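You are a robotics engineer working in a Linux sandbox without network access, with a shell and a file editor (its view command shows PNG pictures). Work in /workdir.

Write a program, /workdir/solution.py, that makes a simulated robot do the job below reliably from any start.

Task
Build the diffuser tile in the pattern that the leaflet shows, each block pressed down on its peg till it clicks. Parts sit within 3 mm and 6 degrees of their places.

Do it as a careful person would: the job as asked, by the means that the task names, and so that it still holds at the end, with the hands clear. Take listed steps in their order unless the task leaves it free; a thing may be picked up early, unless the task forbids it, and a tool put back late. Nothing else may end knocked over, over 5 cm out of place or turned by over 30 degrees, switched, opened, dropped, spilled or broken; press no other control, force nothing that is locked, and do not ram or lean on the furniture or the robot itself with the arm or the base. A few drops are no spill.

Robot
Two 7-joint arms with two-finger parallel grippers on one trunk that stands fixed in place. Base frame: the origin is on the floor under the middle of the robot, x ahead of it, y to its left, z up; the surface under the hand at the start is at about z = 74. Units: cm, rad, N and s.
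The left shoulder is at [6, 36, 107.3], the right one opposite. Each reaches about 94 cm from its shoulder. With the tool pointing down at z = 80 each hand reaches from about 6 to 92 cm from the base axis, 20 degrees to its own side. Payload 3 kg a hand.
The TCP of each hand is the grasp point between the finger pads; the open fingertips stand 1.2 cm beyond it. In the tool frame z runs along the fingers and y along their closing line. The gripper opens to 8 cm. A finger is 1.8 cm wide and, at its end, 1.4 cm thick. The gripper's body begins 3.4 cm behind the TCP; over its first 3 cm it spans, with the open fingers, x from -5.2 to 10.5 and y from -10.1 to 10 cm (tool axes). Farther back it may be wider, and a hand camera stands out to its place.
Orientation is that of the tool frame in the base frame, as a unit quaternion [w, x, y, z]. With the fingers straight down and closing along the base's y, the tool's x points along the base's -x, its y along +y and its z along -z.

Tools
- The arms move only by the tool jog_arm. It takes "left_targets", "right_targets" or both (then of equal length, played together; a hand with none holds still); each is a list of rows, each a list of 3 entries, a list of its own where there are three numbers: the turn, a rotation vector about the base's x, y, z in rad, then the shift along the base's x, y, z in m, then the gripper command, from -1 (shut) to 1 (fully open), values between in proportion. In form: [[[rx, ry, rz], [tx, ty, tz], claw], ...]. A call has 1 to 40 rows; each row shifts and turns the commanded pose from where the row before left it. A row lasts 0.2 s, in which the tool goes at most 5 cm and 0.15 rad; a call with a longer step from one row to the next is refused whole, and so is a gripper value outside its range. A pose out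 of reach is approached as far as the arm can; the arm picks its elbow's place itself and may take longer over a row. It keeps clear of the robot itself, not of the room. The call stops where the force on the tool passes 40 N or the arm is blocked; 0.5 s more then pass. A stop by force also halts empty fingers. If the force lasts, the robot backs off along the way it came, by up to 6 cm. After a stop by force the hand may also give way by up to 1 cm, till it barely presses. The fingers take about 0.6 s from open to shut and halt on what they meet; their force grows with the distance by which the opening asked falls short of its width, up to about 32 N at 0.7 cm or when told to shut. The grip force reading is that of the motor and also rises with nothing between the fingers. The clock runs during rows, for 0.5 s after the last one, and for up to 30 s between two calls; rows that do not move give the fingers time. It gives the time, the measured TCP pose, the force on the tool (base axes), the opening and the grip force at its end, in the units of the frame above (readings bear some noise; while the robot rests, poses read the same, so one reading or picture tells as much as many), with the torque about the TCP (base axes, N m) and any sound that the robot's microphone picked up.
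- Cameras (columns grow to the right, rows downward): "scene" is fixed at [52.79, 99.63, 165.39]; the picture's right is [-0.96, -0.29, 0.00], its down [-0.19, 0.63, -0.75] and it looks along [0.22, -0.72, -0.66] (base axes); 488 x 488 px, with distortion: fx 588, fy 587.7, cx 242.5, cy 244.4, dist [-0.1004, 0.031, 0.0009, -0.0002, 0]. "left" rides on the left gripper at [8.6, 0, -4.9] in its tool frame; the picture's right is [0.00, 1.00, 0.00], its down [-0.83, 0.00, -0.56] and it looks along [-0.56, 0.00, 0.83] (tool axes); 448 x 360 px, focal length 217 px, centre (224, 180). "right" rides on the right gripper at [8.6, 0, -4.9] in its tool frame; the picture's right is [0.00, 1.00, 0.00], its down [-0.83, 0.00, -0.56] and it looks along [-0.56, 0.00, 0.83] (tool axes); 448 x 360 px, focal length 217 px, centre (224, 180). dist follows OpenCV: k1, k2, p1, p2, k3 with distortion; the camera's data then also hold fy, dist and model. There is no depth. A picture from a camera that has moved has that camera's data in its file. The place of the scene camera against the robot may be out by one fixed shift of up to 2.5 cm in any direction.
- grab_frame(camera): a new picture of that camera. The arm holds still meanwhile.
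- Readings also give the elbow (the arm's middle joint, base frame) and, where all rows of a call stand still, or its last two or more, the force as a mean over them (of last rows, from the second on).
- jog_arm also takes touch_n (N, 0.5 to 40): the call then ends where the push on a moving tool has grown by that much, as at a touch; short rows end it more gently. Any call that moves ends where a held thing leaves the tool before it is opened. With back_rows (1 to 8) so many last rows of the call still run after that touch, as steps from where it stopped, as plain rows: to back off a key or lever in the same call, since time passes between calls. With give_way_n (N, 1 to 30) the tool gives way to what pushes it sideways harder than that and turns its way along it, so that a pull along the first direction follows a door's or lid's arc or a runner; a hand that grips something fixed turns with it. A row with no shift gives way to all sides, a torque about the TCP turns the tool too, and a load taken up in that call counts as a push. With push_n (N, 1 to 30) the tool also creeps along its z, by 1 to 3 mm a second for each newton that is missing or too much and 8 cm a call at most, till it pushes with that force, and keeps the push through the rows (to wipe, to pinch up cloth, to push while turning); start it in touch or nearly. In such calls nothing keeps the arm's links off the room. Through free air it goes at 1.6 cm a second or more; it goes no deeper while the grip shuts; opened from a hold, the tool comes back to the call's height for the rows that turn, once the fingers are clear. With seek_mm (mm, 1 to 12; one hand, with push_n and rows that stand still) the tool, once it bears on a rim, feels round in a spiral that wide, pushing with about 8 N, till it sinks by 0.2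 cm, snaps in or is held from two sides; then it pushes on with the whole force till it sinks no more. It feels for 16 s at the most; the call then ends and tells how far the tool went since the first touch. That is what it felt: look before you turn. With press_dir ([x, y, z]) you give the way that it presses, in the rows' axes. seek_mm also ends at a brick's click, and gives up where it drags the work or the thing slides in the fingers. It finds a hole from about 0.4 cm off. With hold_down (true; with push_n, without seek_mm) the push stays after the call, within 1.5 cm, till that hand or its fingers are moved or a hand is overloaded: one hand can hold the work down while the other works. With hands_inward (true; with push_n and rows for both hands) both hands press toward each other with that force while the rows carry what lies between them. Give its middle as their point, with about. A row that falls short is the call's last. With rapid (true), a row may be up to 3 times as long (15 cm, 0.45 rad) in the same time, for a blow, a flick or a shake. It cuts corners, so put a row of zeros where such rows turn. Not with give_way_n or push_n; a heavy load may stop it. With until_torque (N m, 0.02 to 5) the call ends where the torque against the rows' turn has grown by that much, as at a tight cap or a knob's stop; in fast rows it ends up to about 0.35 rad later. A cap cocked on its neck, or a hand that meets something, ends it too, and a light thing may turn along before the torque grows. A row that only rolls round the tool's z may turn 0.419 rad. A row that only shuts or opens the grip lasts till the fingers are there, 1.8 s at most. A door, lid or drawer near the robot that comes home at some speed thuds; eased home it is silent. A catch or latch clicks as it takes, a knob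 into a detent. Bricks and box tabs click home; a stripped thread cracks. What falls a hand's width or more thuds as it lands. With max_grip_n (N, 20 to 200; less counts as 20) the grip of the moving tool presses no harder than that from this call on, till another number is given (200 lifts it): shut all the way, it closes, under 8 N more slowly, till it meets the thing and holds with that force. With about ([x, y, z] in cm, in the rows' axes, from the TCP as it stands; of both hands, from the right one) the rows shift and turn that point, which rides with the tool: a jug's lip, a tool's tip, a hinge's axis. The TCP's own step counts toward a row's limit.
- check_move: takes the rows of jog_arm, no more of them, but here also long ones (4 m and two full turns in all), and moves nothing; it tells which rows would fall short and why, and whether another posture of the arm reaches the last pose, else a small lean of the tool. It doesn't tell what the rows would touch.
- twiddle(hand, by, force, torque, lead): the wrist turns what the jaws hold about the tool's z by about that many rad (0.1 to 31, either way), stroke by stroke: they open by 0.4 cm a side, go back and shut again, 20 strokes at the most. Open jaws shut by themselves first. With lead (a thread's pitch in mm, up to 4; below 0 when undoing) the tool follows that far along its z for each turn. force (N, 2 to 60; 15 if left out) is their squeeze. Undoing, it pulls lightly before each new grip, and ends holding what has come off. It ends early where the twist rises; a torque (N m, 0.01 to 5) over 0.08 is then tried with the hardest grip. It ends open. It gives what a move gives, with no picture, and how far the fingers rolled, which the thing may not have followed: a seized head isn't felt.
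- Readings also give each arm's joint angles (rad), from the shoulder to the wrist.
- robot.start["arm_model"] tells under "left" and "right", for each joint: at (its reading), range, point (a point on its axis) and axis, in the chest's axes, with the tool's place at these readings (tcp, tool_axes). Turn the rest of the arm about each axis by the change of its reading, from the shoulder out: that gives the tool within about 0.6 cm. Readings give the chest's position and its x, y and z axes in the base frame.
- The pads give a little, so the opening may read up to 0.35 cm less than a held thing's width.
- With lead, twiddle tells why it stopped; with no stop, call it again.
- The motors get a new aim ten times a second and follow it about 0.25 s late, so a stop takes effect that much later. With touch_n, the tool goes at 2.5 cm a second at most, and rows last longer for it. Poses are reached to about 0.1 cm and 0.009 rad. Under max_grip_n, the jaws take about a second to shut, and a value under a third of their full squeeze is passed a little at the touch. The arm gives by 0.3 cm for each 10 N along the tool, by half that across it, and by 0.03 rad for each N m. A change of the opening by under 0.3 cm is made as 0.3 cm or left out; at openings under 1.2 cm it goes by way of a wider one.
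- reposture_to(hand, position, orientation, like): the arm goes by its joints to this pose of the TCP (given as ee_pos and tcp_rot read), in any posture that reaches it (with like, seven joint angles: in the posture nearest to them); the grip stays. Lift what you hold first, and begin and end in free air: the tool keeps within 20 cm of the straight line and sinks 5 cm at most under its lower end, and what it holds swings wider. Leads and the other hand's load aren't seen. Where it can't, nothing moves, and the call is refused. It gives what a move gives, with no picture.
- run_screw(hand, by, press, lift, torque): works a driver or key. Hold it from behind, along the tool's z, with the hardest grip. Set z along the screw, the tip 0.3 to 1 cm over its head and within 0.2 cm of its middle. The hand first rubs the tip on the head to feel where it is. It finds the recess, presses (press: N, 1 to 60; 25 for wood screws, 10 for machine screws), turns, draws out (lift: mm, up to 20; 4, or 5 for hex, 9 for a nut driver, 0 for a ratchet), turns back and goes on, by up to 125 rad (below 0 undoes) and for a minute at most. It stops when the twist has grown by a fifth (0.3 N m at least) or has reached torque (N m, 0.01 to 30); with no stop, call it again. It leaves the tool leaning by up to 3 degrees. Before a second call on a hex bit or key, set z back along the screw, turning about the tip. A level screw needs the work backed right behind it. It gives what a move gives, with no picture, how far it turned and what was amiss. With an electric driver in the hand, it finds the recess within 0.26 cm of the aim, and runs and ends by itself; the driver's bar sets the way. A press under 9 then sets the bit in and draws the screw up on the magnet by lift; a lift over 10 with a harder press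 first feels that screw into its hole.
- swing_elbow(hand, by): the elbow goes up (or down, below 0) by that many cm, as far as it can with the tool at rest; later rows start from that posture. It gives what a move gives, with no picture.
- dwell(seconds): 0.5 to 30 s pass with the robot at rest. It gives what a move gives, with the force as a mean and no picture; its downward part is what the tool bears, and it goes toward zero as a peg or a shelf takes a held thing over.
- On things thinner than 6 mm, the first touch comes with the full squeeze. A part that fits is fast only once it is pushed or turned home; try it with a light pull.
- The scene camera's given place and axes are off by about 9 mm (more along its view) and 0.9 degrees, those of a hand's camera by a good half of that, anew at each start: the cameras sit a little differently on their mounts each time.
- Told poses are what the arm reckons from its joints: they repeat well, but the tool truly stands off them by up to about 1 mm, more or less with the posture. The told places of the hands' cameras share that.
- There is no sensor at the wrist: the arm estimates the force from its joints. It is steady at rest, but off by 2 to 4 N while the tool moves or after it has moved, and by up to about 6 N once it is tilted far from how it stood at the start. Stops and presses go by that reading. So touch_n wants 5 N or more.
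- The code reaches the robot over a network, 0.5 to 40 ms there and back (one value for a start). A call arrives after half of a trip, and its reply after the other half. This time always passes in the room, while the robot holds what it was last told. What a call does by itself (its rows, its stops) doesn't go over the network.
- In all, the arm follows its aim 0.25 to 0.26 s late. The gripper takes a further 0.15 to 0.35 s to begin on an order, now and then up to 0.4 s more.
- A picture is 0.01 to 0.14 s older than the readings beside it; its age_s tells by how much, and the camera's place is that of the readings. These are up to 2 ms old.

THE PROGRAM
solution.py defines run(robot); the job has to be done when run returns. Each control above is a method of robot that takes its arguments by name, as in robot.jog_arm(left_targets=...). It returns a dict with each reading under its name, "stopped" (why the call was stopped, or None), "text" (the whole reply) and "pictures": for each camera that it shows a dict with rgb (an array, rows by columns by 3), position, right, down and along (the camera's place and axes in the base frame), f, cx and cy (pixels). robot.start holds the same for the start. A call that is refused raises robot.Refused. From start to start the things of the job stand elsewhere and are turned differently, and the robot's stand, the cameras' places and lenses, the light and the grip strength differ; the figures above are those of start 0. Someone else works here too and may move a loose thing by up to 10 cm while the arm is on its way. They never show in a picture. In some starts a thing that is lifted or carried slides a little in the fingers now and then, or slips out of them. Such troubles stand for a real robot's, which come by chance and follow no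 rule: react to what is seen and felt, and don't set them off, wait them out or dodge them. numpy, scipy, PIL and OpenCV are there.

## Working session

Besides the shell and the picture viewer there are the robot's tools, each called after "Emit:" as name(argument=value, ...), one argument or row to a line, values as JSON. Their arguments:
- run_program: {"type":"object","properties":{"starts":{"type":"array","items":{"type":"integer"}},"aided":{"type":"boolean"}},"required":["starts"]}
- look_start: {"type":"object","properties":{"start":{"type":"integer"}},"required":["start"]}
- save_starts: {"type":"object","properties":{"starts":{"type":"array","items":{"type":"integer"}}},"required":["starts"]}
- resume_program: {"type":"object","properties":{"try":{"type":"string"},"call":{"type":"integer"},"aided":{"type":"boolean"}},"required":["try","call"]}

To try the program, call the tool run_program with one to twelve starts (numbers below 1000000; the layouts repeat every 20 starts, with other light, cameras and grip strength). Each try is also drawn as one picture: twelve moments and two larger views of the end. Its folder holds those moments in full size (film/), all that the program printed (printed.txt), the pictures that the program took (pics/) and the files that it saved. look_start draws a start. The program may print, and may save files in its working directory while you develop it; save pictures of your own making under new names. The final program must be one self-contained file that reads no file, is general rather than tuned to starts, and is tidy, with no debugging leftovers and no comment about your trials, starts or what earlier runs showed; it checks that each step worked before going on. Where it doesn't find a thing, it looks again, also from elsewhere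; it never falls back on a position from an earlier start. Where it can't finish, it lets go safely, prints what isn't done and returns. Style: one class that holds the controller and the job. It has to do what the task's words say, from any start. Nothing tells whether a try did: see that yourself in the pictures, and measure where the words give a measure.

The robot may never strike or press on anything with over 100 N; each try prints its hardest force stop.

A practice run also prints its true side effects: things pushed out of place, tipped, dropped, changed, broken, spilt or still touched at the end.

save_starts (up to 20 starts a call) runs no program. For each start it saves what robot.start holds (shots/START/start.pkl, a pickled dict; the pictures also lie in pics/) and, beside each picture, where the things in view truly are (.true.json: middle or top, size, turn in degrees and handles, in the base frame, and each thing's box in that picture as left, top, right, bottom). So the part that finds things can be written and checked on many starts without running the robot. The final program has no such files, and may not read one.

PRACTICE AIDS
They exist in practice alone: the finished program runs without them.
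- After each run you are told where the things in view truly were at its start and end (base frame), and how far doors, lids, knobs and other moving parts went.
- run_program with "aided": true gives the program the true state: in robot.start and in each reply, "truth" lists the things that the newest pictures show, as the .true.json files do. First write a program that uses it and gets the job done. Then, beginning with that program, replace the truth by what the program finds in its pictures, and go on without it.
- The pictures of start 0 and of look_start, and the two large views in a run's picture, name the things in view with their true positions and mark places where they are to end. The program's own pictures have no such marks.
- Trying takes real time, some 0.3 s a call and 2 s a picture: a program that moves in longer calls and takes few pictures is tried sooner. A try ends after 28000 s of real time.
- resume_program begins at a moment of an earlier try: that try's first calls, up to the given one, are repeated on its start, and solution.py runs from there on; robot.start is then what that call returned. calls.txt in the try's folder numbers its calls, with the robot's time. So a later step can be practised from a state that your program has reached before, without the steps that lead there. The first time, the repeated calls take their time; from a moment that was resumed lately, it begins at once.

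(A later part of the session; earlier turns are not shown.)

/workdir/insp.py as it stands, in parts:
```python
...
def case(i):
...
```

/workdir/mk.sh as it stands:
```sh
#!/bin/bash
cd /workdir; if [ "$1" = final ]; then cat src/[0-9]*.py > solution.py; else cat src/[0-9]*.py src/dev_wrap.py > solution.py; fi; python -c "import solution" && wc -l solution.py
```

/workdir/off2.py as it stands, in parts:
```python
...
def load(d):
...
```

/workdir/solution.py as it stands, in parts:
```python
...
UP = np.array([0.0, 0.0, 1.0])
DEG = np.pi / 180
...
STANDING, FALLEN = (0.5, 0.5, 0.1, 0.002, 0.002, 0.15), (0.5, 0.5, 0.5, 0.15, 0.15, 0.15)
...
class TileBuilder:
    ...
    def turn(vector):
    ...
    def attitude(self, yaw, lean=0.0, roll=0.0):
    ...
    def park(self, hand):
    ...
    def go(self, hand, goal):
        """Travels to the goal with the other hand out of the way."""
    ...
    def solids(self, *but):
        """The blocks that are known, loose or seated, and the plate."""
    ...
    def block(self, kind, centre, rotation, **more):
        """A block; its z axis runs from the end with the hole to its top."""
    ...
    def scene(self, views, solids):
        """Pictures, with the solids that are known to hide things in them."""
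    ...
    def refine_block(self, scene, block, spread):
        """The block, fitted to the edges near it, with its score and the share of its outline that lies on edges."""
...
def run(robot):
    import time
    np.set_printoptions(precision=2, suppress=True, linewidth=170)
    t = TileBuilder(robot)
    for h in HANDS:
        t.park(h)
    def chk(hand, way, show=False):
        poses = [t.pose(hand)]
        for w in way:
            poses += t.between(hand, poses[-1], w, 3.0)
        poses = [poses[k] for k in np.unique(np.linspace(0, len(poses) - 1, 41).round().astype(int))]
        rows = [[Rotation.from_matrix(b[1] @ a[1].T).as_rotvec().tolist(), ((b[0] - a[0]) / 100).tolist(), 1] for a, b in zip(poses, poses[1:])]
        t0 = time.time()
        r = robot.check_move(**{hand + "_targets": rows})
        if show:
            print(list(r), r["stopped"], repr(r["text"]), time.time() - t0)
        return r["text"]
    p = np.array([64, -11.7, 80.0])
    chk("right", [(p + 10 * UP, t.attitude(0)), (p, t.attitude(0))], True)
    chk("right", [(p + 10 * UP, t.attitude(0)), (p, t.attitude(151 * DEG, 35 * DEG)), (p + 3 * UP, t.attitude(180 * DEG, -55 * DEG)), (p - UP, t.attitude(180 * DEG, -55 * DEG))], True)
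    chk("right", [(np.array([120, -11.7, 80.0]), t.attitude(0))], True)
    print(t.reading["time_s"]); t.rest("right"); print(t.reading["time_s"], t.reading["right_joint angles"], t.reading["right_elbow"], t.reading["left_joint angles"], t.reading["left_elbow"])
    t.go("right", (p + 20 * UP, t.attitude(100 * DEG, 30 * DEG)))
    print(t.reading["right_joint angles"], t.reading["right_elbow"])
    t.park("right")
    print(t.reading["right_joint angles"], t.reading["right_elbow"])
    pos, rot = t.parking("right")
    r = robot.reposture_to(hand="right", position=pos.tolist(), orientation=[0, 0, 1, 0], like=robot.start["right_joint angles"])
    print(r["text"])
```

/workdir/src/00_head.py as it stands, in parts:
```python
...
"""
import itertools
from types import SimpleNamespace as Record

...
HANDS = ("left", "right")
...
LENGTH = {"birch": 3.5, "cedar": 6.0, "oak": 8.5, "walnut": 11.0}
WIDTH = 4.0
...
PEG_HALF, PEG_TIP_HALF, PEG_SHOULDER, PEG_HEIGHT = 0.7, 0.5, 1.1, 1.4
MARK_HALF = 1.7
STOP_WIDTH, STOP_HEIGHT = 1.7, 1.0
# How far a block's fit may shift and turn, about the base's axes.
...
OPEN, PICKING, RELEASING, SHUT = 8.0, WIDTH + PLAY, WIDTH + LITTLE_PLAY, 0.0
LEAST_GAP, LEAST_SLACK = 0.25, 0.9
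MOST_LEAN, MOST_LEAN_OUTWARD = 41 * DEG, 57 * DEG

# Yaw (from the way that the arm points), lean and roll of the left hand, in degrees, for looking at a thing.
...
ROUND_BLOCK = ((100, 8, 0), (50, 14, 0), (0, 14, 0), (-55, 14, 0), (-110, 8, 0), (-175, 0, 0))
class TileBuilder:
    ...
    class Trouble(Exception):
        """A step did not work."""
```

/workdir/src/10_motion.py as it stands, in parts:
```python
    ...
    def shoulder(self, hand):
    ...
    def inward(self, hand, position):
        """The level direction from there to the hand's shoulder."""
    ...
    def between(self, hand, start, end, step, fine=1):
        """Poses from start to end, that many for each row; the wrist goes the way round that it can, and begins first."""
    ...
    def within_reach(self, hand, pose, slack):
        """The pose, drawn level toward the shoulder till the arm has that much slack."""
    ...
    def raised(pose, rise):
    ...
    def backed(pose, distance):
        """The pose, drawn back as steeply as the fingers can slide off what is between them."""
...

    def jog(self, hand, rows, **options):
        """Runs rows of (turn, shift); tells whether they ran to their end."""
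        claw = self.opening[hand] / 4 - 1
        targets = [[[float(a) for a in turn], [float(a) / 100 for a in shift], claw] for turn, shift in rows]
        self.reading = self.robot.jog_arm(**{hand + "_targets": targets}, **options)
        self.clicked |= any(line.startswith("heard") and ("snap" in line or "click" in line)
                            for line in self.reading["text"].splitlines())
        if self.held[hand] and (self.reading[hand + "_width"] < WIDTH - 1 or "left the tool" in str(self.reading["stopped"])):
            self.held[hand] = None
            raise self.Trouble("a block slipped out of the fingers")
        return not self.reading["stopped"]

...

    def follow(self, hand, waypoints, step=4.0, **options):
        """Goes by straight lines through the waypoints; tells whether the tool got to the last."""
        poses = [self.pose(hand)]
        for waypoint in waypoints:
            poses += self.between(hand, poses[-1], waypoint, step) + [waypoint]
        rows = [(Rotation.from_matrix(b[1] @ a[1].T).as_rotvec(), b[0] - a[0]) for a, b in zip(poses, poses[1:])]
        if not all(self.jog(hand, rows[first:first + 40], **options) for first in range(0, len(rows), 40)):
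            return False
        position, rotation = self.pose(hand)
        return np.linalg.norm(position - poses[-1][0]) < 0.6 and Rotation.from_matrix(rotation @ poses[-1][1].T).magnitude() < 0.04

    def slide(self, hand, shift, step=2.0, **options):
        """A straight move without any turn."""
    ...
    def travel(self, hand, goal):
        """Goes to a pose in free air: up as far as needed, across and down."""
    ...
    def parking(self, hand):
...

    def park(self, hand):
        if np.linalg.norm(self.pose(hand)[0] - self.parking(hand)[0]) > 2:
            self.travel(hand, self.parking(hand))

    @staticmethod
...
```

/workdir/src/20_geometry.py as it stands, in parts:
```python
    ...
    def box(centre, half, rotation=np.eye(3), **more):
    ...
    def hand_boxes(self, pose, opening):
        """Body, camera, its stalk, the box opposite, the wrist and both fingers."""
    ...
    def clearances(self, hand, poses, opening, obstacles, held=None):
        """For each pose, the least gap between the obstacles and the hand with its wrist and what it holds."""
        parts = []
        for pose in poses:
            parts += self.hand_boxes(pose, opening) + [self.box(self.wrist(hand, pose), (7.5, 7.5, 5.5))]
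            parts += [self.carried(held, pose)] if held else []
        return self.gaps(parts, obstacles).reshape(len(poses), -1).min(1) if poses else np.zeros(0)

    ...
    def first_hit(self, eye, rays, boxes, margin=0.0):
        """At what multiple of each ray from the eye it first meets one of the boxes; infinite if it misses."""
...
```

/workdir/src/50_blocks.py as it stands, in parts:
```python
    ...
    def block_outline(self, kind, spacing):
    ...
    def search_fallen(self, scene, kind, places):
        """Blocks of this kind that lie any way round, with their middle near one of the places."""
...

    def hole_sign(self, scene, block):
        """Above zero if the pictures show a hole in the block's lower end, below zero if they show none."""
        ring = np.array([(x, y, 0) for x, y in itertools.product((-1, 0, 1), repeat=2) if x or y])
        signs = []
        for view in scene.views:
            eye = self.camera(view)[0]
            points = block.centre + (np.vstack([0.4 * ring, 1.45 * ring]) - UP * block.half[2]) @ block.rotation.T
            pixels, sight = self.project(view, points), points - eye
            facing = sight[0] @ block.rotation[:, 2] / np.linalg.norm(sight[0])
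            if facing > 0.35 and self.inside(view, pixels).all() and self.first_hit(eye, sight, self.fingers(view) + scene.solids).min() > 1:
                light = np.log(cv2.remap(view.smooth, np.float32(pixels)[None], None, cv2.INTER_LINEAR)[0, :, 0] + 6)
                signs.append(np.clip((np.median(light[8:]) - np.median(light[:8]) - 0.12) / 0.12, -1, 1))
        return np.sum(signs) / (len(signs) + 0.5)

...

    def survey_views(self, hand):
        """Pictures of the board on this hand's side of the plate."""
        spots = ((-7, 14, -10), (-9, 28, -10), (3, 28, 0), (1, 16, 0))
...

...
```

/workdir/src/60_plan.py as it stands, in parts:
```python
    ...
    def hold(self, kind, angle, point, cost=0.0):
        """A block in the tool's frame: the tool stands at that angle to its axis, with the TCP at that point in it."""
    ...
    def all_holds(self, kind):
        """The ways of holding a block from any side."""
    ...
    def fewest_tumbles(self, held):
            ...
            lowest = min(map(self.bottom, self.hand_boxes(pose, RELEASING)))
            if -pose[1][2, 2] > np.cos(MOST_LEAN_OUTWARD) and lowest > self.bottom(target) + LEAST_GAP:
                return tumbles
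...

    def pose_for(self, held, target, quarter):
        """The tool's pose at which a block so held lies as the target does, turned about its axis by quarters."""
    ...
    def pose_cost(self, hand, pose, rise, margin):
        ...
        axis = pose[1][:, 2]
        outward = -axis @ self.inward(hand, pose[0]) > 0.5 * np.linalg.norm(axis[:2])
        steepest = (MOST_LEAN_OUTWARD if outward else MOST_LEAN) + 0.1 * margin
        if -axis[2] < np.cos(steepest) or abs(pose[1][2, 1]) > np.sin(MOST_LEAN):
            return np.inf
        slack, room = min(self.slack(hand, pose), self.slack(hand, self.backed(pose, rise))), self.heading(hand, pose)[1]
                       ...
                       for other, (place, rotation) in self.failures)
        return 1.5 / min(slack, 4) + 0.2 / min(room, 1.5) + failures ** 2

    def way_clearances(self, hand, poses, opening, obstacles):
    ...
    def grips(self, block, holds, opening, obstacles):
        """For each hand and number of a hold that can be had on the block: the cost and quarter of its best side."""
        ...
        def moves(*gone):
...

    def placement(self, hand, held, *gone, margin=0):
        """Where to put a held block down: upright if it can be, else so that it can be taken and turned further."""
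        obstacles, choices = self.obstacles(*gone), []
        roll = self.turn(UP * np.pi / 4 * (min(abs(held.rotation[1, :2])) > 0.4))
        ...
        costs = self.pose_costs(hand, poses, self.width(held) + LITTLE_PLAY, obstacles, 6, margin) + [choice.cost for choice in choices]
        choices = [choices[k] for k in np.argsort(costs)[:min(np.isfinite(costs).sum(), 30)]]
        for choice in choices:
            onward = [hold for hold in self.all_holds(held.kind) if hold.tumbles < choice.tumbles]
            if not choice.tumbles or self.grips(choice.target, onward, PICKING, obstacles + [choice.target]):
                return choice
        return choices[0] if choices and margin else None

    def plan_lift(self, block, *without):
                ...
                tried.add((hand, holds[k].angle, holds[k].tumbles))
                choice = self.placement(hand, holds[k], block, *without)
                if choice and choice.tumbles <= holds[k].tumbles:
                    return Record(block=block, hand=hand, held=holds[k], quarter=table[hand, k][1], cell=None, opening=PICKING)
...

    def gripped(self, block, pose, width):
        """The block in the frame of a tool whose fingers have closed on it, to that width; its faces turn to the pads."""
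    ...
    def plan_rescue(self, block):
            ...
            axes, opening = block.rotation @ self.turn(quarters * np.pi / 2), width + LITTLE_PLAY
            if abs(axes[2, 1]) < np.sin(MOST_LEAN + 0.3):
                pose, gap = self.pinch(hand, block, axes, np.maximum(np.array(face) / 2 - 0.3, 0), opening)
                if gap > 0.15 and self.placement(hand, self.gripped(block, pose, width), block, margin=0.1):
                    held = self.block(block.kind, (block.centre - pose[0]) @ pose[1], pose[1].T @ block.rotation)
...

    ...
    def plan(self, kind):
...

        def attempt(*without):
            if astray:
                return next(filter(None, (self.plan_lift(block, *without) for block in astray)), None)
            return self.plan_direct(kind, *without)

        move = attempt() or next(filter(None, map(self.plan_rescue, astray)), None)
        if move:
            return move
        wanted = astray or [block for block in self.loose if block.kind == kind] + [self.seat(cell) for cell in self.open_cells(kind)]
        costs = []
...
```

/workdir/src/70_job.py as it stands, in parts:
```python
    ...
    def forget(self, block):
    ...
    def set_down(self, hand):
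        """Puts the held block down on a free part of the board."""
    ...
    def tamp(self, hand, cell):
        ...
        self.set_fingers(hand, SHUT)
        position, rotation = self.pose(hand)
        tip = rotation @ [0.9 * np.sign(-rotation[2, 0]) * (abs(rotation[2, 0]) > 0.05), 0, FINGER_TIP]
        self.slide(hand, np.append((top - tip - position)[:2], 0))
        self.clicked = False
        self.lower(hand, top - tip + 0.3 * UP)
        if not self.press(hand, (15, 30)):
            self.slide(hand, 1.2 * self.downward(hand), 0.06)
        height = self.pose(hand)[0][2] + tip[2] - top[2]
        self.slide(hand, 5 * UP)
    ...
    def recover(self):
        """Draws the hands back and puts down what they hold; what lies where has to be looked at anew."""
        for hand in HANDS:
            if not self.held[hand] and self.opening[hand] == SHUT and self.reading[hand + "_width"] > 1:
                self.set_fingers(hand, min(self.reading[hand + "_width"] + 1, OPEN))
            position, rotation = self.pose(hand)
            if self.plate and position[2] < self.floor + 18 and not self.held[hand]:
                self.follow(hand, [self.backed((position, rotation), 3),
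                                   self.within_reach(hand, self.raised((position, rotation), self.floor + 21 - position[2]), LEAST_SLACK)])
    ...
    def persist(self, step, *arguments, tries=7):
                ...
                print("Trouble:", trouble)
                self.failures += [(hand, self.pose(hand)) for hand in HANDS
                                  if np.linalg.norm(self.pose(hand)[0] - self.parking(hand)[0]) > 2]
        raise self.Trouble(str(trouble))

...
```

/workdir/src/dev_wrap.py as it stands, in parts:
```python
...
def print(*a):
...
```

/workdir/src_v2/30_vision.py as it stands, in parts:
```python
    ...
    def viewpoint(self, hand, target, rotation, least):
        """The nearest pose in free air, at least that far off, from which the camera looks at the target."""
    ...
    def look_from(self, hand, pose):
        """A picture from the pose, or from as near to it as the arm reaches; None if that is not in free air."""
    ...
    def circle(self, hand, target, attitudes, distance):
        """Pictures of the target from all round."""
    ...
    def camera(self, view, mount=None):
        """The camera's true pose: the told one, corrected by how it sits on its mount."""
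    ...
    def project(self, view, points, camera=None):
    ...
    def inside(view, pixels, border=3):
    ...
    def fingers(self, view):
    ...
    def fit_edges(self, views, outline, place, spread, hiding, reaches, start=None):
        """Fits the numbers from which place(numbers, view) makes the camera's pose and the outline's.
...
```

```bash
cd /workdir && python - <<'E'
s=open('solution.py').read()
a=s.rindex('    p = np.array([64, -11.7, 80.0])')
s=s[:a]+'''    p = np.array([64, -11.7, 80.0])
    def say(x): print(x, t.reading["time_s"], np.array(t.reading["right_joint angles"]), t.reading["right_elbow"], t.reading["right_ee_pos"], t.reading["stopped"], [l for l in t.reading["text"].splitlines() if not l.startswith(("left_", "right_", "chest", "time"))])
    def swing(by):
        try:
            t.reading = robot.swing_elbow(hand="right", by=by); say(f"swing {by}")
        except robot.Refused as e: print("refused", by, e)
    t.go("right", (p + 20 * UP, t.attitude(100 * DEG, 30 * DEG))); say("go")
    for by in (60, 30, 10, -25, 40, -25): swing(by)
    t.park("right"); say("park")
    for by in (40, 20, 5): swing(by)
    for yaw0, lean0, yaw1, lean1 in ((113, -45, 113, 45), (-67, -45, -67, 45), (113, 45, 113, -45), (-67, 45, -67, -45), (151, 35, 180, -55), (23, -35, 23, 55)):
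        print(yaw0, lean0, chk("right", [(p + 10 * UP, t.attitude(yaw0 * DEG, lean0 * DEG)), (p, t.attitude(yaw0 * DEG, lean0 * DEG)), (p + 5 * UP, t.attitude(yaw0 * DEG, lean0 * DEG)), (p + 5 * UP, t.attitude(yaw1 * DEG, lean1 * DEG)), (p - UP, t.attitude(yaw1 * DEG, lean1 * DEG))]))
'''
open('solution.py','w').write(s)
E
cat > t28.py <<'E'
from insp import *
import os
def agree(t,sc,f):
    per=[t.refine_block(Record(views=[v],solids=sc.solids,depths=[d]),f,(.1,.1,.1,.01,.01,.01)) for v,d in zip(sc.views,sc.depths)]
    return np.mean([p.support for p in per])
for i in range(123):
    t,V,b,o=case(i)
    if not o['truth'] or b.kind!='birch': continue
    f=pickle.load(open(f'insp/f{i:03d}.pkl','rb')) if i!=36 else b
    sc=t.scene(V,t.solids(b));out=[]
    for axis in np.eye(3):
        g=t.refine_block(sc,t.block(b.kind,f.centre,f.rotation@t.turn(np.cross(axis,UP)*np.pi/2)),FALLEN)
        out.append('%.2f/%.2f%s'%(g.support,agree(t,sc,g),'^' if abs(g.rotation[2,2])>.9 else '-'))
    print(i,o['truth'].get('tilt'),*out)
E
python t28.py | awk '{printf "%-48s", $0} NR%3==0{print ""}'
```

```text
0 0 0.41/0.48- 0.52/0.59- 0.80/0.96^            1 49 0.40/0.49- 0.34/0.45- 0.66/0.78-           2 0 0.49/0.58- 0.39/0.54- 0.78/0.95^            
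4 0 0.49/0.50- 0.39/0.48- 0.80/0.78^            5 0 0.49/0.56- 0.38/0.46- 0.74/0.88^            16 0 0.41/0.59- 0.49/0.55- 0.82/0.96^           
17 0 0.54/0.67- 0.55/0.65- 0.82/0.93^           18 11 0.34/0.59- 0.43/0.55- 0.74/0.93^          22 0 0.41/0.61- 0.50/0.63- 0.67/0.86^           
24 0 0.37/0.57- 0.62/0.68- 0.67/0.85^           29 0 0.51/0.61- 0.45/0.56- 0.77/0.92^           35 0 0.51/0.58- 0.51/0.62- 0.82/0.94^           
36 90 0.31/0.48- 0.37/0.50^ 0.42/0.82-          37 90 0.34/0.39- 0.35/0.48^ 0.48/0.77-          38 90 0.36/0.47- 0.36/0.54^ 0.46/0.80-          
39 0 0.48/0.52- 0.35/0.51- 0.59/0.93^           40 0 0.43/0.53- 0.33/0.50- 0.60/0.92^           41 0 0.42/0.52- 0.36/0.46- 0.60/0.90^           
54 0 0.58/0.65- 0.47/0.57- 0.77/0.92^           56 0 0.45/0.55- 0.40/0.63- 0.78/0.95^           78 180 0.56/0.64- 0.42/0.57- 0.88/0.97^         
79 180 0.43/0.57- 0.48/0.57- 0.83/0.93^         80 90 0.43/0.55^ 0.40/0.47- 0.80/0.93-          81 0 0.42/0.56- 0.39/0.54- 0.74/0.92^           
82 0 0.43/0.51- 0.42/0.50- 0.77/0.91^           85 0 0.52/0.61- 0.52/0.60- 0.86/0.97^           86 0 0.48/0.54- 0.43/0.52- 0.80/0.93^           
87 0 0.60/0.66- 0.32/0.46- 0.77/0.89^           103 0 0.45/0.51- 0.53/0.61- 0.84/0.93^          105 0 0.53/0.63- 0.47/0.53- 0.81/0.96^          
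106 0 0.50/0.63- 0.56/0.64- 0.86/0.94^          114 0 0.39/0.46- 0.53/0.56- 0.81/0.94^          115 0 0.40/0.64- 0.57/0.63- 0.76/0.90^          
117 90 0.28/0.36- 0.42/0.49^ 0.76/0.86-         118 90 0.42/0.53^ 0.35/0.40- 0.71/0.90-         119 90 0.32/0.43- 0.36/0.50^ 0.73/0.89-         
120 90 0.30/0.44- 0.31/0.54^ 0.72/0.88-         121 0 0.36/0.60- 0.32/0.46- 0.72/0.88^          
```

Emit:
run_program(
  starts=[0],
  aided=true,
)

```text
start 0: the program ran to its end; ended at 27 s after 19 calls; force stops 0; side effects: none; picture: runs/014_start0/film.png
truly, at the start (base frame, cm): tall walnut block middle [82.5, 26.5, 81.1], turned -97.0 degrees; tall walnut block middle [82.5, -4.5, 81.1], turned -90.0 degrees; tall walnut block middle [82.5, 33.8, 81.1], turned -92.0 degrees; long oak block middle [82.5, -11.8, 79.8], turned -95.0 degrees; long oak block middle [73.5, 26.5, 79.8], turned -86.0 degrees; long oak block middle [73.5, -4.5, 79.8], turned -89.0 degrees; long oak block middle [73.5, 33.8, 79.8], turned -85.0 degrees; medium cedar block middle [73.5, -11.8, 78.6], turned -87.0 degrees; medium cedar block middle [73.5, 41.0, 78.6], turned -97.0 degrees; medium cedar block middle [73.5, -19.0, 78.6], turned -89.0 degrees; medium cedar block middle [64.5, 26.5, 78.6], turned -93.0 degrees; short birch block middle [64.5, -4.5, 77.3], turned -98.0 degrees; short birch block middle [64.5, 33.8, 77.3], turned -95.0 degrees; short birch block middle [64.5, -11.8, 77.3], turned -94.0 degrees; short birch block middle [64.5, 41.0, 77.3], turned -91.0 degrees; diffuser board middle [72.0, 11.0, 75.3], turned -90.0 degrees
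truly, at the end (base frame, cm): tall walnut block middle [82.5, 26.5, 81.1], turned -97.0 degrees; tall walnut block middle [82.5, -4.5, 81.1], turned -90.0 degrees; tall walnut block middle [82.5, 33.8, 81.1], turned -92.0 degrees; long oak block middle [82.5, -11.8, 79.8], turned -95.0 degrees; long oak block middle [73.5, 26.5, 79.8], turned -86.0 degrees; long oak block middle [73.5, -4.5, 79.8], turned -89.0 degrees; long oak block middle [73.5, 33.8, 79.8], turned -85.0 degrees; medium cedar block middle [73.5, -11.8, 78.6], turned -87.0 degrees; medium cedar block middle [73.5, 41.0, 78.6], turned -97.0 degrees; medium cedar block middle [73.5, -19.0, 78.6], turned -89.0 degrees; medium cedar block middle [64.5, 26.5, 78.6], turned -93.0 degrees; short birch block middle [64.5, -4.5, 77.3], turned -98.0 degrees; short birch block middle [64.5, 33.8, 77.3], turned -95.0 degrees; short birch block middle [64.5, -11.8, 77.3], turned -94.0 degrees; short birch block middle [64.5, 41.0, 77.3], turned -91.0 degrees
go 8.6 [ 0.69  0.34 -0.46  1.89  0.79  1.06 -1.92] [21.7, -27.7, 134.69] [64.0, -11.68, 100.0] None ["right joints allow a turn about the tool's z of: [4.014, -1.745]"]
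refused 60 60 is not a number from -40 to 40
swing 30 9.5 [ 0.69  0.33 -0.46  1.89  0.79  1.06 -1.92] [21.7, -27.7, 134.69] [64.0, -11.71, 100.02] None ['right hand out of reach, approached as far as the arm can: row 1']
swing 10 10.3 [ 0.69  0.33 -0.46  1.89  0.79  1.06 -1.92] [21.7, -27.7, 134.69] [64.0, -11.71, 100.02] None ['right hand out of reach, approached as far as the arm can: row 1']
swing -25 13.0 [ 1.32  1.55 -1.83  1.84  1.94  2.13 -2.1 ] [21.5, -7.42, 110.08] [63.97, -11.6, 100.12] None []
swing 40 15.8 [ 0.7   0.34 -0.47  1.88  0.79  1.06 -1.92] [21.7, -27.61, 134.69] [64.05, -11.71, 100.06] None ['right hand out of reach, approached as far as the arm can: row 1']
swing -25 18.5 [ 1.32  1.54 -1.83  1.84  1.93  2.12 -2.1 ] [21.49, -7.39, 110.31] [63.98, -11.6, 100.07] None []
park 22.7 [ 1.33  1.39 -2.13  2.39  1.03  1.79 -1.17] [19.92, -8.19, 117.39] [44.05, -47.16, 109.3] None ["right joints allow a turn about the tool's z of: [3.316, -3.142]"]
swing 40 24.8 [ 2.29  0.55 -2.64  2.49  0.28  1.16 -0.52] [2.1, -25.51, 137.99] [44.09, -47.13, 109.25] None ['right hand out of reach, approached as far as the arm can: row 1']
swing 20 25.8 [ 2.47  0.52 -2.79  2.5   0.19  1.14 -0.44] [0.89, -28.31, 138.59] [44.09, -47.14, 109.25] None ['right hand out of reach, approached as far as the arm can: row 1']
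swing 5 26.7 [ 2.47  0.52 -2.79  2.5   0.19  1.14 -0.45] [0.89, -28.31, 138.59] [44.1, -47.12, 109.28] None ['right hand out of reach, approached as far as the arm can: row 1']
113 -45 every row is in reach
-67 -45 every row is in reach
113 45 every row is in reach
-67 45 every row is in reach
151 35 every row is in reach
23 -35 every row is in reach
```

```bash
cd /workdir && cp -r src src_v3 && python - <<'E'
import re
def sub(f,a,b,n=1):
    s=open(f).read();assert s.count(a)>=1,(f,a);open(f,'w').write(s.replace(a,b,n))
H,M,G,B,P,J=['src/'+x for x in('00_head.py','10_motion.py','20_geometry.py','50_blocks.py','60_plan.py','70_job.py')]
sub(H,'MOST_LEAN, MOST_LEAN_OUTWARD = 41 * DEG, 57 * DEG\n','MOST_LEAN, MOST_ROLL = 57 * DEG, 41 * DEG\nUNTWISTED = [0.0, -0.5, 0.0, 2.5, 0.0, 1.1, 0.0]\n')
sub(H,'MARK_HALF = 1.7\n','MARK_HALF, HOLE_HALF = 1.7, 0.73\n')
sub(M,'''    def jog(self, hand, rows, **options):
        """Runs rows of (turn, shift); tells whether they ran to their end."""
        claw = self.opening[hand] / 4 - 1
        targets = [[[float(a) for a in turn], [float(a) / 100 for a in shift], claw] for turn, shift in rows]
        self.reading = self.robot.jog_arm(**{hand + "_targets": targets}, **options)
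''','''    def targets(self, hand, rows):
        claw = self.opening[hand] / 4 - 1
        return {hand + "_targets": [[turn.tolist(), (shift / 100).tolist(), claw] for turn, shift in rows]}

    def jog(self, hand, rows, **options):
        """Runs rows of (turn, shift); tells whether they ran to their end."""
        self.reading = self.robot.jog_arm(**self.targets(hand, rows), **options)
''')
sub(M,'''    def follow(self, hand, waypoints, step=4.0, **options):
        """Goes by straight lines through the waypoints; tells whether the tool got to the last."""
        poses = [self.pose(hand)]
        for waypoint in waypoints:
            poses += self.between(hand, poses[-1], waypoint, step) + [waypoint]
        rows = [(Rotation.from_matrix(b[1] @ a[1].T).as_rotvec(), b[0] - a[0]) for a, b in zip(poses, poses[1:])]
''','''    def path(self, hand, waypoints, step):
        poses = [self.pose(hand)]
        for waypoint in waypoints:
            poses += self.between(hand, poses[-1], waypoint, step) + [waypoint]
        return poses

    @staticmethod
    def rows(poses):
        return [(Rotation.from_matrix(b[1] @ a[1].T).as_rotvec(), b[0] - a[0]) for a, b in zip(poses, poses[1:])]

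    def reaches(self, hand, waypoints):
        """Whether the arm's joints allow it to go through the waypoints from where it is.  Nothing moves."""
        poses = self.path(hand, waypoints, 4.0)
        rows = self.rows([poses[k] for k in np.unique(np.linspace(0, len(poses) - 1, 41).astype(int))])
        try:
            return "fall short" not in self.robot.check_move(**self.targets(hand, rows))["text"]
        except self.robot.Refused:
            return False

    def follow(self, hand, waypoints, step=4.0, **options):
        """Goes by straight lines through the waypoints; tells whether the tool got to the last."""
        poses = self.path(hand, waypoints, step)
        rows = self.rows(poses)
''')
sub(M,'''    def park(self, hand):
        if np.linalg.norm(self.pose(hand)[0] - self.parking(hand)[0]) > 2:
            self.travel(hand, self.parking(hand))
''','''    def parked(self, hand):
        return np.linalg.norm(self.pose(hand)[0] - self.parking(hand)[0]) < 2

    def park(self, *hands):
        """Takes the hands out of the way, and untwists an arm whose elbow has wandered."""
        for hand in itertools.filterfalse(self.parked, hands):
            self.travel(hand, self.parking(hand))
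            if abs(self.reading[hand + "_joint angles"][2]) > 0.9 and not self.held[hand]:
                with contextlib.suppress(self.robot.Refused):
                    self.reading = self.robot.reposture_to(hand=hand, position=self.reading[hand + "_ee_pos"],
                                                           orientation=self.reading[hand + "_tcp_rot"], like=UNTWISTED)
''')
sub(H,'import itertools\n','import contextlib\nimport itertools\n')
sub(G,'''        """For each pose, the least gap between the obstacles and the hand with its wrist and what it holds."""
        parts = []
        for pose in poses:
            parts += self.hand_boxes(pose, opening) + [self.box(self.wrist(hand, pose), (7.5, 7.5, 5.5))]
''','''        """For each pose, the least gap between the obstacles and the hand, with its wrist, forearm and load."""
        parts = []
        for pose in poses:
            wrist = self.wrist(hand, pose)
            forearm = wrist + 13 * self.inward(hand, wrist) + 2 * UP
            parts += self.hand_boxes(pose, opening) + [self.box(wrist, (7.5, 7.5, 5.5)), self.box(forearm, (6, 6, 5.5))]
''')
sub('src/40_plate.py','''        for hand in HANDS:
            self.park(hand)
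''','''        self.park(*HANDS)
''')
sub(P,'np.cos(MOST_LEAN_OUTWARD)','np.cos(MOST_LEAN)')
sub(P,'''        outward = -axis @ self.inward(hand, pose[0]) > 0.5 * np.linalg.norm(axis[:2])
        steepest = (MOST_LEAN_OUTWARD if outward else MOST_LEAN) + 0.1 * margin
        if -axis[2] < np.cos(steepest) or abs(pose[1][2, 1]) > np.sin(MOST_LEAN):
''','''        if -axis[2] < np.cos(MOST_LEAN + 0.1 * margin) or abs(pose[1][2, 1]) > np.sin(MOST_ROLL):
''')
sub(P,'''        return 1.5 / min(slack, 4) + 0.2 / min(room, 1.5) + failures ** 2
''','''        bent_back = max(slack / 40 - axis @ self.inward(hand, pose[0]) - 0.85, 0)
        return 1.5 / min(slack, 4) + 0.2 / min(room, 1.5) + 8 * bent_back + failures ** 2
''')
sub(P,'np.sin(MOST_LEAN + 0.3)','np.sin(MOST_ROLL + 0.3)')
sub(P,'''    def placement(self, hand, held, *gone, margin=0):
        """Where to put a held block down: upright if it can be, else so that it can be taken and turned further."""
''','''    def reachable(self, hand, poses, costs, via):
        """The numbers of the poses, cheapest first, that the arm gets to by way of others.  No turn fails twice."""
        failed = []
        for k in np.argsort(costs)[:np.isfinite(costs).sum()]:
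            if all(np.trace(rotation.T @ poses[k][1]) < 2.85 for rotation in failed):
                if self.reaches(hand, [*via, self.raised(poses[k], 4), poses[k]]):
                    yield k
                else:
                    failed.append(poses[k][1])

    def placement(self, hand, held, *gone, margin=0, via=()):
        """Where to put a held block down: upright if it can be, else so that it can be taken and turned further."""
''')
sub(P,'''        choices = [choices[k] for k in np.argsort(costs)[:min(np.isfinite(costs).sum(), 30)]]
        for choice in choices:
            onward = [hold for hold in self.all_holds(held.kind) if hold.tumbles < choice.tumbles]
            if not choice.tumbles or self.grips(choice.target, onward, PICKING, obstacles + [choice.target]):
                return choice
        return choices[0] if choices and margin else None
''','''        fallback = None
        for k in itertools.islice(self.reachable(hand, poses, costs, via), 30):
            choice, fallback = choices[k], fallback or choices[k]
            onward = [hold for hold in self.all_holds(held.kind) if hold.tumbles < choice.tumbles]
            if not choice.tumbles or self.grips(choice.target, onward, PICKING, obstacles + [choice.target]):
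                return choice
        return fallback if margin else None

    def placement_after(self, hand, grip, held, *gone, margin=0):
        """The same for a block that is yet to be gripped at that pose; None if the arm cannot get there."""
        via = [self.backed(grip, 5), grip, self.raised(grip, 4)]
        return self.placement(hand, held, *gone, margin=margin, via=via) if self.reaches(hand, via) else None
''')
sub(P,'''                choice = self.placement(hand, holds[k], block, *without)
''','''                choice = self.placement_after(hand, self.pose_for(holds[k], block, table[hand, k][1]), holds[k], block, *without)
''')
sub(P,'self.placement(hand, self.gripped(block, pose, width), block, margin=0.1)','self.placement_after(hand, pose, self.gripped(block, pose, width), block, margin=0.1)')
sub(P,'''        move = attempt() or next(filter(None, map(self.plan_rescue, astray)), None)
        if move:
            return move
''','''        if astray:
            self.park(*HANDS)
        move = attempt() or next(filter(None, map(self.plan_rescue, astray)), None)
        if move:
            return move
        self.park(*HANDS)
''')
sub(J,'''            position, rotation = self.pose(hand)
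            if self.plate and position[2] < self.floor + 18 and not self.held[hand]:
                self.follow(hand, [self.backed((position, rotation), 3),
                                   self.within_reach(hand, self.raised((position, rotation), self.floor + 21 - position[2]), LEAST_SLACK)])
            if self.held[hand]:
                self.surveyed = True
                self.set_down(hand)
''','''            pose = self.pose(hand)
            if self.held[hand]:
                self.slide(hand, 3 * UP)
                self.surveyed = True
                self.set_down(hand)
            elif self.plate and pose[0][2] < self.floor + 18:
                high = self.raised(pose, self.floor + 21 - pose[0][2])
                self.follow(hand, [self.backed(pose, 3), self.within_reach(hand, high, LEAST_SLACK)])
''')
sub(J,'''                self.failures += [(hand, self.pose(hand)) for hand in HANDS
                                  if np.linalg.norm(self.pose(hand)[0] - self.parking(hand)[0]) > 2]
''','''                self.failures += [(hand, self.pose(hand)) for hand in HANDS if not self.parked(hand)]
''')
sub(J,'''        for hand in HANDS:
            if self.held[hand]:
                self.recover()
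        for hand in HANDS:
            self.park(hand)
''','''        if any(self.held.values()):
            self.recover()
        self.park(*HANDS)
''')
s=open(B).read()
a=s.index('    def hole_sign(');b=s.index('    def survey_views(')
s=s[:a]+'''    def agreement(self, scene, block):
        """The share of the block's outline that lies on edges, with each picture allowed to be a little off."""
        def place(numbers, view):
            return self.camera(view), (block.centre + numbers[:3], self.turn(numbers[3:]) @ block.rotation)

        outline, spread = self.block_outline(block.kind, 0.35), np.repeat([0.1, 0.01], 3)
        supports, counts = np.transpose([self.fit_edges([view], outline, place, spread, scene.solids, (3, 2, 1.5))[1:]
                                         for view in scene.views])
        return supports @ counts / (counts.sum() + 20)

    def hole_sign(self, scene, block):
        """Up to 1 if the pictures show a hole's rim in the block's lower end, down to -1 if they show none."""
        ring = np.array([(x, y, 0) for x, y in itertools.product((-1, -0.5, 0, 0.5, 1), repeat=2) if abs(x) != abs(y) and 1 in (abs(x), abs(y))])
        rings = np.vstack([(HOLE_HALF + out) * ring for out in (-0.28, 0.27, 0.82)])
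        points, total, weight = block.centre + (rings - UP * block.half[2]) @ block.rotation.T, 0.0, 0.1
        for view in scene.views:
            eye = self.camera(view)[0]
            pixels, sight = self.project(view, points), points - eye
            facing = sight[0] @ block.rotation[:, 2] / np.linalg.norm(sight[0]) - 0.25
            if facing > 0 and self.inside(view, pixels).all() and self.first_hit(eye, sight, self.fingers(view) + scene.solids).min() > 1:
                colours = np.log(cv2.remap(view.smooth, np.float32(pixels)[None], None, cv2.INTER_LINEAR) + 6).reshape(3, -1, 3)
                across, beside = np.linalg.norm(np.diff(colours, axis=0), axis=2)
                total, weight = total + facing * np.clip((np.median(across - beside) - 0.25) / 0.2, -1, 1), weight + facing
        return total / weight

    def examine(self, scene, block):
        """The block that the pictures show near the given one, whichever way its hole points; None if there is none."""
        found = self.search_fallen(scene, block.kind, block.centre + np.mgrid[-3:4, -3:4, -3:4].reshape(3, -1).T)
        best = max(found + [self.refine_block(scene, block, FALLEN)], key=lambda block: self.agreement(scene, block) + block.score)
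        if abs(LENGTH[block.kind] - WIDTH) < 1:
            turned = [self.block(block.kind, best.centre, best.rotation @ self.turn(axis * np.pi / 2)) for axis in np.eye(3)]
            best = max((self.refine_block(scene, block, FALLEN) for block in turned), key=lambda block: self.agreement(scene, block))
        if best.score < 0.1 or self.agreement(scene, best) < 0.6:
            return None
        rotation, level = best.rotation, np.argmax(abs(best.rotation[2]))
        if abs(rotation[2, level]) > np.cos(3 * DEG):
            rotation = self.turn(np.cross(rotation[:, level], UP) * np.sign(rotation[2, level])) @ rotation
        return self.block(block.kind, best.centre, rotation, moves=block.moves)

    def end_views(self, hand, block):
        """Pictures of both ends of a block that lies on its side."""
        views = []
        for out in (block.rotation[:, 2], -block.rotation[:, 2]) if abs(block.rotation[2, 2]) < 0.7 else ():
            rotation = self.attitude(np.arctan2(-out[1], -out[0]), 14 * DEG)
            views.append(self.look_from(hand, self.viewpoint(hand, block.centre + out * block.half[2], rotation, 14)))
        return [view for view in views if view]

    def inspect(self, block):
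        """Looks at a block from all round and close by, to learn how it lies and where its hole is."""
        hand = min(HANDS, key=lambda hand: np.linalg.norm(block.centre - self.shoulder(hand)))
        views = self.circle(hand, block.centre, ROUND_BLOCK, 15)
        seen = self.examine(self.scene(views, self.solids(block)), block) if views else None
        if seen is None:
            self.forget(block)
            self.mirages.append(block.centre)
            raise self.Trouble(f"a {block.kind} block is not where it seemed to be")
        scene = self.scene(views + self.end_views(hand, seen), self.solids(block))
        expected = 0.3 * block.rotation[:, 2] if block.moves else 0.02 * UP
        flipped = self.block(seen.kind, seen.centre, seen.rotation @ self.turn([np.pi, 0, 0]), moves=seen.moves)
        self.forget(block)
        self.loose.append(max(seen, flipped, key=lambda way: self.hole_sign(scene, way) + way.rotation[:, 2] @ expected / 2))

'''+s[b:]
open(B,'w').write(s)
E
cat > t29.py <<'E'
from insp import *
lo,hi=int(sys.argv[1]),int(sys.argv[2])
for i in range(lo,129,hi):
    t,V,b,o=case(i)
    sc=t.scene(V,t.solids(b));t0=time.time()
    s=t.examine(sc,b)
    if s is None: print(i,b.kind[0],o['truth'] and o['truth'].get('tilt'),'None',flush=True);continue
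    f=t.block(s.kind,s.centre,s.rotation@t.turn([np.pi,0,0]));h=[t.hole_sign(sc,x) for x in (s,f)];w=(s,f)[int(h[1]+.01*f.rotation[2,2]>h[0]+.01*s.rotation[2,2])]
    tilt=np.degrees(np.arccos(np.clip(w.rotation[2,2],-1,1)));tt=o['truth'] and o['truth'].get('tilt')
    print(i,b.kind[0],tt,'%.0f'%tilt,'ag%.2f'%t.agreement(sc,s),'h%.1f'%abs(h[0]-h[1]),'BAD' if tt is None or abs(tt-tilt)>5 else '',flush=True)
E
(OMP_NUM_THREADS=1 timeout 575 python t29.py 0 2 > o0 &  OMP_NUM_THREADS=1 timeout 575 python t29.py 1 2 > o1; wait); cat o0 o1 | sort -n | awk '{printf "%-34s", $0} NR%4==0{print ""}'
```

```text
0 b 0 0 ag0.92 h1.0               1 b 49 50 ag0.75 h0.8             2 b 0 0 ag0.92 h1.0               3 o 86 86 ag0.79 h0.0             
4 b 0 0 ag0.84 h1.0               5 b 0 0 ag0.86 h1.0               6 o 0 0 ag0.87 h0.9               7 o 180 180 ag0.88 h0.9           
8 o 90 90 ag0.89 h1.2             9 o 0 0 ag0.85 h0.9               10 o 90 90 ag0.95 h1.5            11 o 0 0 ag0.90 h0.9              
12 o 90 90 ag0.92 h1.5            13 o 0 0 ag0.92 h0.8              14 c 0 0 ag0.85 h1.0              15 c 0 0 ag0.89 h0.9              
16 b 0 0 ag0.92 h1.0              17 b 0 0 ag0.89 h1.0              18 b 11 10 ag0.89 h1.0            19 o 0 0 ag0.82 h0.9              
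20 o 97 97 ag0.88 h1.0            21 o 0 0 ag0.80 h0.9              22 b 0 0 ag0.84 h1.0              23 c 0 0 ag0.85 h1.0              
24 b 0 0 ag0.83 h1.0              25 c 111 110 ag0.84 h0.9          26 c 90 90 ag0.89 h1.4            27 c 90 90 ag0.90 h1.4            
28 c 0 0 ag0.86 h1.0              29 b 0 0 ag0.88 h1.0              30 o 0 0 ag0.90 h0.9              31 o 90 90 ag0.92 h0.5            
32 o 0 0 ag0.86 h0.9              33 o 0 0 ag0.89 h0.9              34 o 79 79 ag0.87 h0.8            35 b 0 0 ag0.92 h1.0              
36 b 90 90 ag0.75 h1.3            37 b 90 90 ag0.73 h1.5            38 b 90 90 ag0.78 h1.6            39 b 0 0 ag0.90 h1.0              
40 b 0 0 ag0.90 h1.0              41 b 0 0 ag0.86 h1.0              42 c 0 0 ag0.87 h1.0              43 o 90 90 ag0.89 h0.6            
44 o 90 90 ag0.92 h1.3            45 o 180 180 ag0.92 h0.9          46 o 90 90 ag0.92 h1.3            47 o 0 0 ag0.89 h0.8              
48 o 0 0 ag0.89 h0.9              49 o None None                    50 o None None                    51 o None None                    
52 o None None                    53 o None None                    54 b 0 0 ag0.88 h1.0              55 c 0 0 ag0.87 h0.9              
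56 b 0 0 ag0.90 h1.0              57 c 90 90 ag0.90 h0.7            58 c 90 90 ag0.88 h1.4            59 c 0 0 ag0.88 h0.9              
60 c 90 90 ag0.91 h1.5            61 c 90 90 ag0.90 h1.5            62 c 0 0 ag0.89 h0.9              63 o 60 60 ag0.91 h0.9            
64 o 0 0 ag0.89 h0.8              65 w 77 77 ag0.84 h0.9            66 w 90 90 ag0.86 h0.7            67 w 180 180 ag0.87 h0.9          
68 w 90 90 ag0.87 h1.2            69 w 0 0 ag0.89 h0.6              70 w 90 90 ag0.84 h1.2            71 w 0 0 ag0.87 h0.3              
72 w 90 90 ag0.86 h1.1            73 w 90 90 ag0.83 h1.2            74 w 0 0 ag0.86 h0.5              75 w 90 90 ag0.86 h1.2            
76 w 180 180 ag0.87 h0.9          77 w 90 90 ag0.87 h1.1            78 b 180 180 ag0.93 h1.0          79 b 180 180 ag0.90 h1.0          
80 b 90 90 ag0.89 h1.3            81 b 0 0 ag0.89 h1.0              82 b 0 0 ag0.87 h1.0              83 c 0 0 ag0.86 h1.0              
84 c 0 0 ag0.90 h1.0              85 b 0 0 ag0.93 h1.0              86 b 0 0 ag0.89 h1.0              87 b 0 0 ag0.86 h1.0              
88 o 90 90 ag0.87 h1.3            89 o 90 90 ag0.91 h0.6            90 o 0 0 ag0.88 h0.9              91 w 0 0 ag0.89 h0.9              
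92 w 90 90 ag0.83 h0.7            93 w 0 0 ag0.85 h0.9              94 w 90 90 ag0.89 h1.0            95 w 180 180 ag0.85 h0.8          
96 w 90 90 ag0.90 h1.0            97 w 0 0 ag0.84 h0.9              98 w 90 90 ag0.88 h1.1            99 w 90 90 ag0.87 h0.6            
100 w None 90 ag0.88 h0.9 BAD     101 w 0 0 ag0.87 h0.9             102 w 90 90 ag0.89 h1.1           103 b 0 0 ag0.89 h1.0             
104 c 0 0 ag0.90 h1.0             105 b 0 0 ag0.91 h1.0             106 b 0 0 ag0.90 h1.0             107 c 0 0 ag0.89 h1.0             
108 o 90 90 ag0.91 h1.4           109 o 90 90 ag0.92 h0.3           110 o 0 0 ag0.88 h0.9             111 c 21 20 ag0.83 h0.9           
112 c 0 0 ag0.90 h1.0             113 o 0 0 ag0.85 h0.9             114 b 0 0 ag0.91 h1.0             115 b 0 0 ag0.85 h1.0             
116 b None None                   117 b 90 90 ag0.83 h0.3           118 b 90 90 ag0.85 h1.4           119 b 90 90 ag0.86 h1.6           
120 b 90 90 ag0.84 h1.5           121 b 0 0 ag0.84 h1.0             122 c 90 90 ag0.86 h0.0           123 c 90 90 ag0.89 h1.5           
124 c 90 90 ag0.88 h0.9           125 c 0 0 ag0.84 h0.9             126 c 0 0 ag0.82 h1.0             127 o 0 0 ag0.88 h0.8             
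128 o 90 90 ag0.90 h0.9           
```

```bash
cd /workdir && python - <<'E'
def sub(f,a,b,n=1):
    s=open(f).read();assert s.count(a)>=1,(f,a);open(f,'w').write(s.replace(a,b,n))
B='src/50_blocks.py'
sub(B,'''                total, weight = total + facing * np.clip((np.median(across - beside) - 0.25) / 0.2, -1, 1), weight + facing
''','''                total += facing * np.clip((np.median(across - beside) - least) / 0.2, -1, 1)
                weight += facing
''')
sub(B,'''        points, total, weight = block.centre + (rings - UP * block.half[2]) @ block.rotation.T, 0.0, 0.1
''','''        points = block.centre + (rings - UP * block.half[2]) @ block.rotation.T
        least = 0.25 + 0.3 * max(-block.rotation[2, 2], 0)  # an end that faces the light shows more contrast
        total, weight = 0.0, 0.1
''')
E
cat t19.py; grep -n "def fresh" -A14 sim.py
```

```text
from sim import *
t=fresh();A=pickle.load(open(sys.argv[3] if len(sys.argv)>3 else 'drops.pkl','rb'));from collections import Counter
C=Counter();bad=[]
for c in A[int(sys.argv[1])::int(sys.argv[2])]:
    b=copy.deepcopy(c['end']);t.seated=c['seated'];t.loose=copy.deepcopy(c['loose'])+[b]
    if t.gaps([b],c['loose'] or [t.box([0,0,0],[1,1,1])]).min()<0:continue
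    r='LOOP'
    for n in range(7):
        if not any(map(t.astray,t.loose)):r=str(n);break
        try: m=t.plan(b.kind)
        except t.Trouble:r='BAD%d'%n;break
        if getattr(m,'push',None) is not None:r='nudge';bad.append(c);break
        t.forget(m.block);h=t.gripped(m.block,t.pose_for(m.held,m.block,m.quarter),4 if m.opening==PICKING else m.opening-.9);g=(t.placement(m.hand,h) or t.placement(m.hand,h,margin=1)).target
        if abs(g.rotation[2]).max()<.9:g.rotation=g.rotation@t.turn(UP*np.pi/4);g.centre[2]+=t.floor-t.bottom(g)
        t.loose.append(g)
    if r[0] in 'BL':bad.append(c);print(r,b.kind,b.centre,b.rotation[:,2],len(c['seated']),flush=True)
    C[r]+=1
print(sorted(C.items()))
pickle.dump(bad,open('worse%s.pkl'%sys.argv[1],'wb'))
3:def fresh():
4-    t,V=load('runs/011_start25');v=[v for v in V if v.l['state'] and pickle.loads(v.l['state'])['surveyed']][2];state(t,v);return t
5-def paths(t):
6-    out=[]
7-    for kind in LENGTH:
8-        while t.open_cells(kind):
9-            m=t.plan(kind);t.forget(m.block)
10-            if not m.cell:
11-                t.loose.append(t.placement(m.hand,m.held).target);continue
12-            h=m.hand;t.held[h]=m.held;t.reading=dict(t.reading);t.reading[h+'_width']=4.0
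13-            start=t.above(h,t.pose_for(m.held,m.block,m.quarter),1.5)
14-            P=[t.pose_for(m.held,t.seat(m.cell),q) for q in range(4)];goal=t.above(h,P[t.pose_costs(h,P,RELEASING,t.obstacles(),5,1).argmin()],2)
15-            poses=[start];t.pose=lambda hand:start
16-            def follow(hand,W,step,**k):
17-                for w in W:poses.extend(t.between(hand,poses[-1],w,step)+[w])
```

```bash
cd /workdir && sed -i 's/^t=fresh();A=/t=fresh();t.reaches=lambda *a:True;t.park=lambda *a:None;A=/' t19.py && ./mk.sh && (OMP_NUM_THREADS=1 timeout 560 python t19.py 0 6 > o0 2>&1 &  OMP_NUM_THREADS=1 timeout 560 python t19.py 3 6 > o1 2>&1; wait); tail -n 8 o0 o1 | cut -c1-200
```

```text
1717 solution.py
==> o0 <==
BAD1 oak [77.19  7.   80.37] [-0.04 -0.97  0.25] 11
[('1', 29), ('2', 16), ('3', 1), ('BAD1', 1)]

==> o1 <==
[('0', 1), ('1', 32), ('2', 11), ('3', 4)]
```

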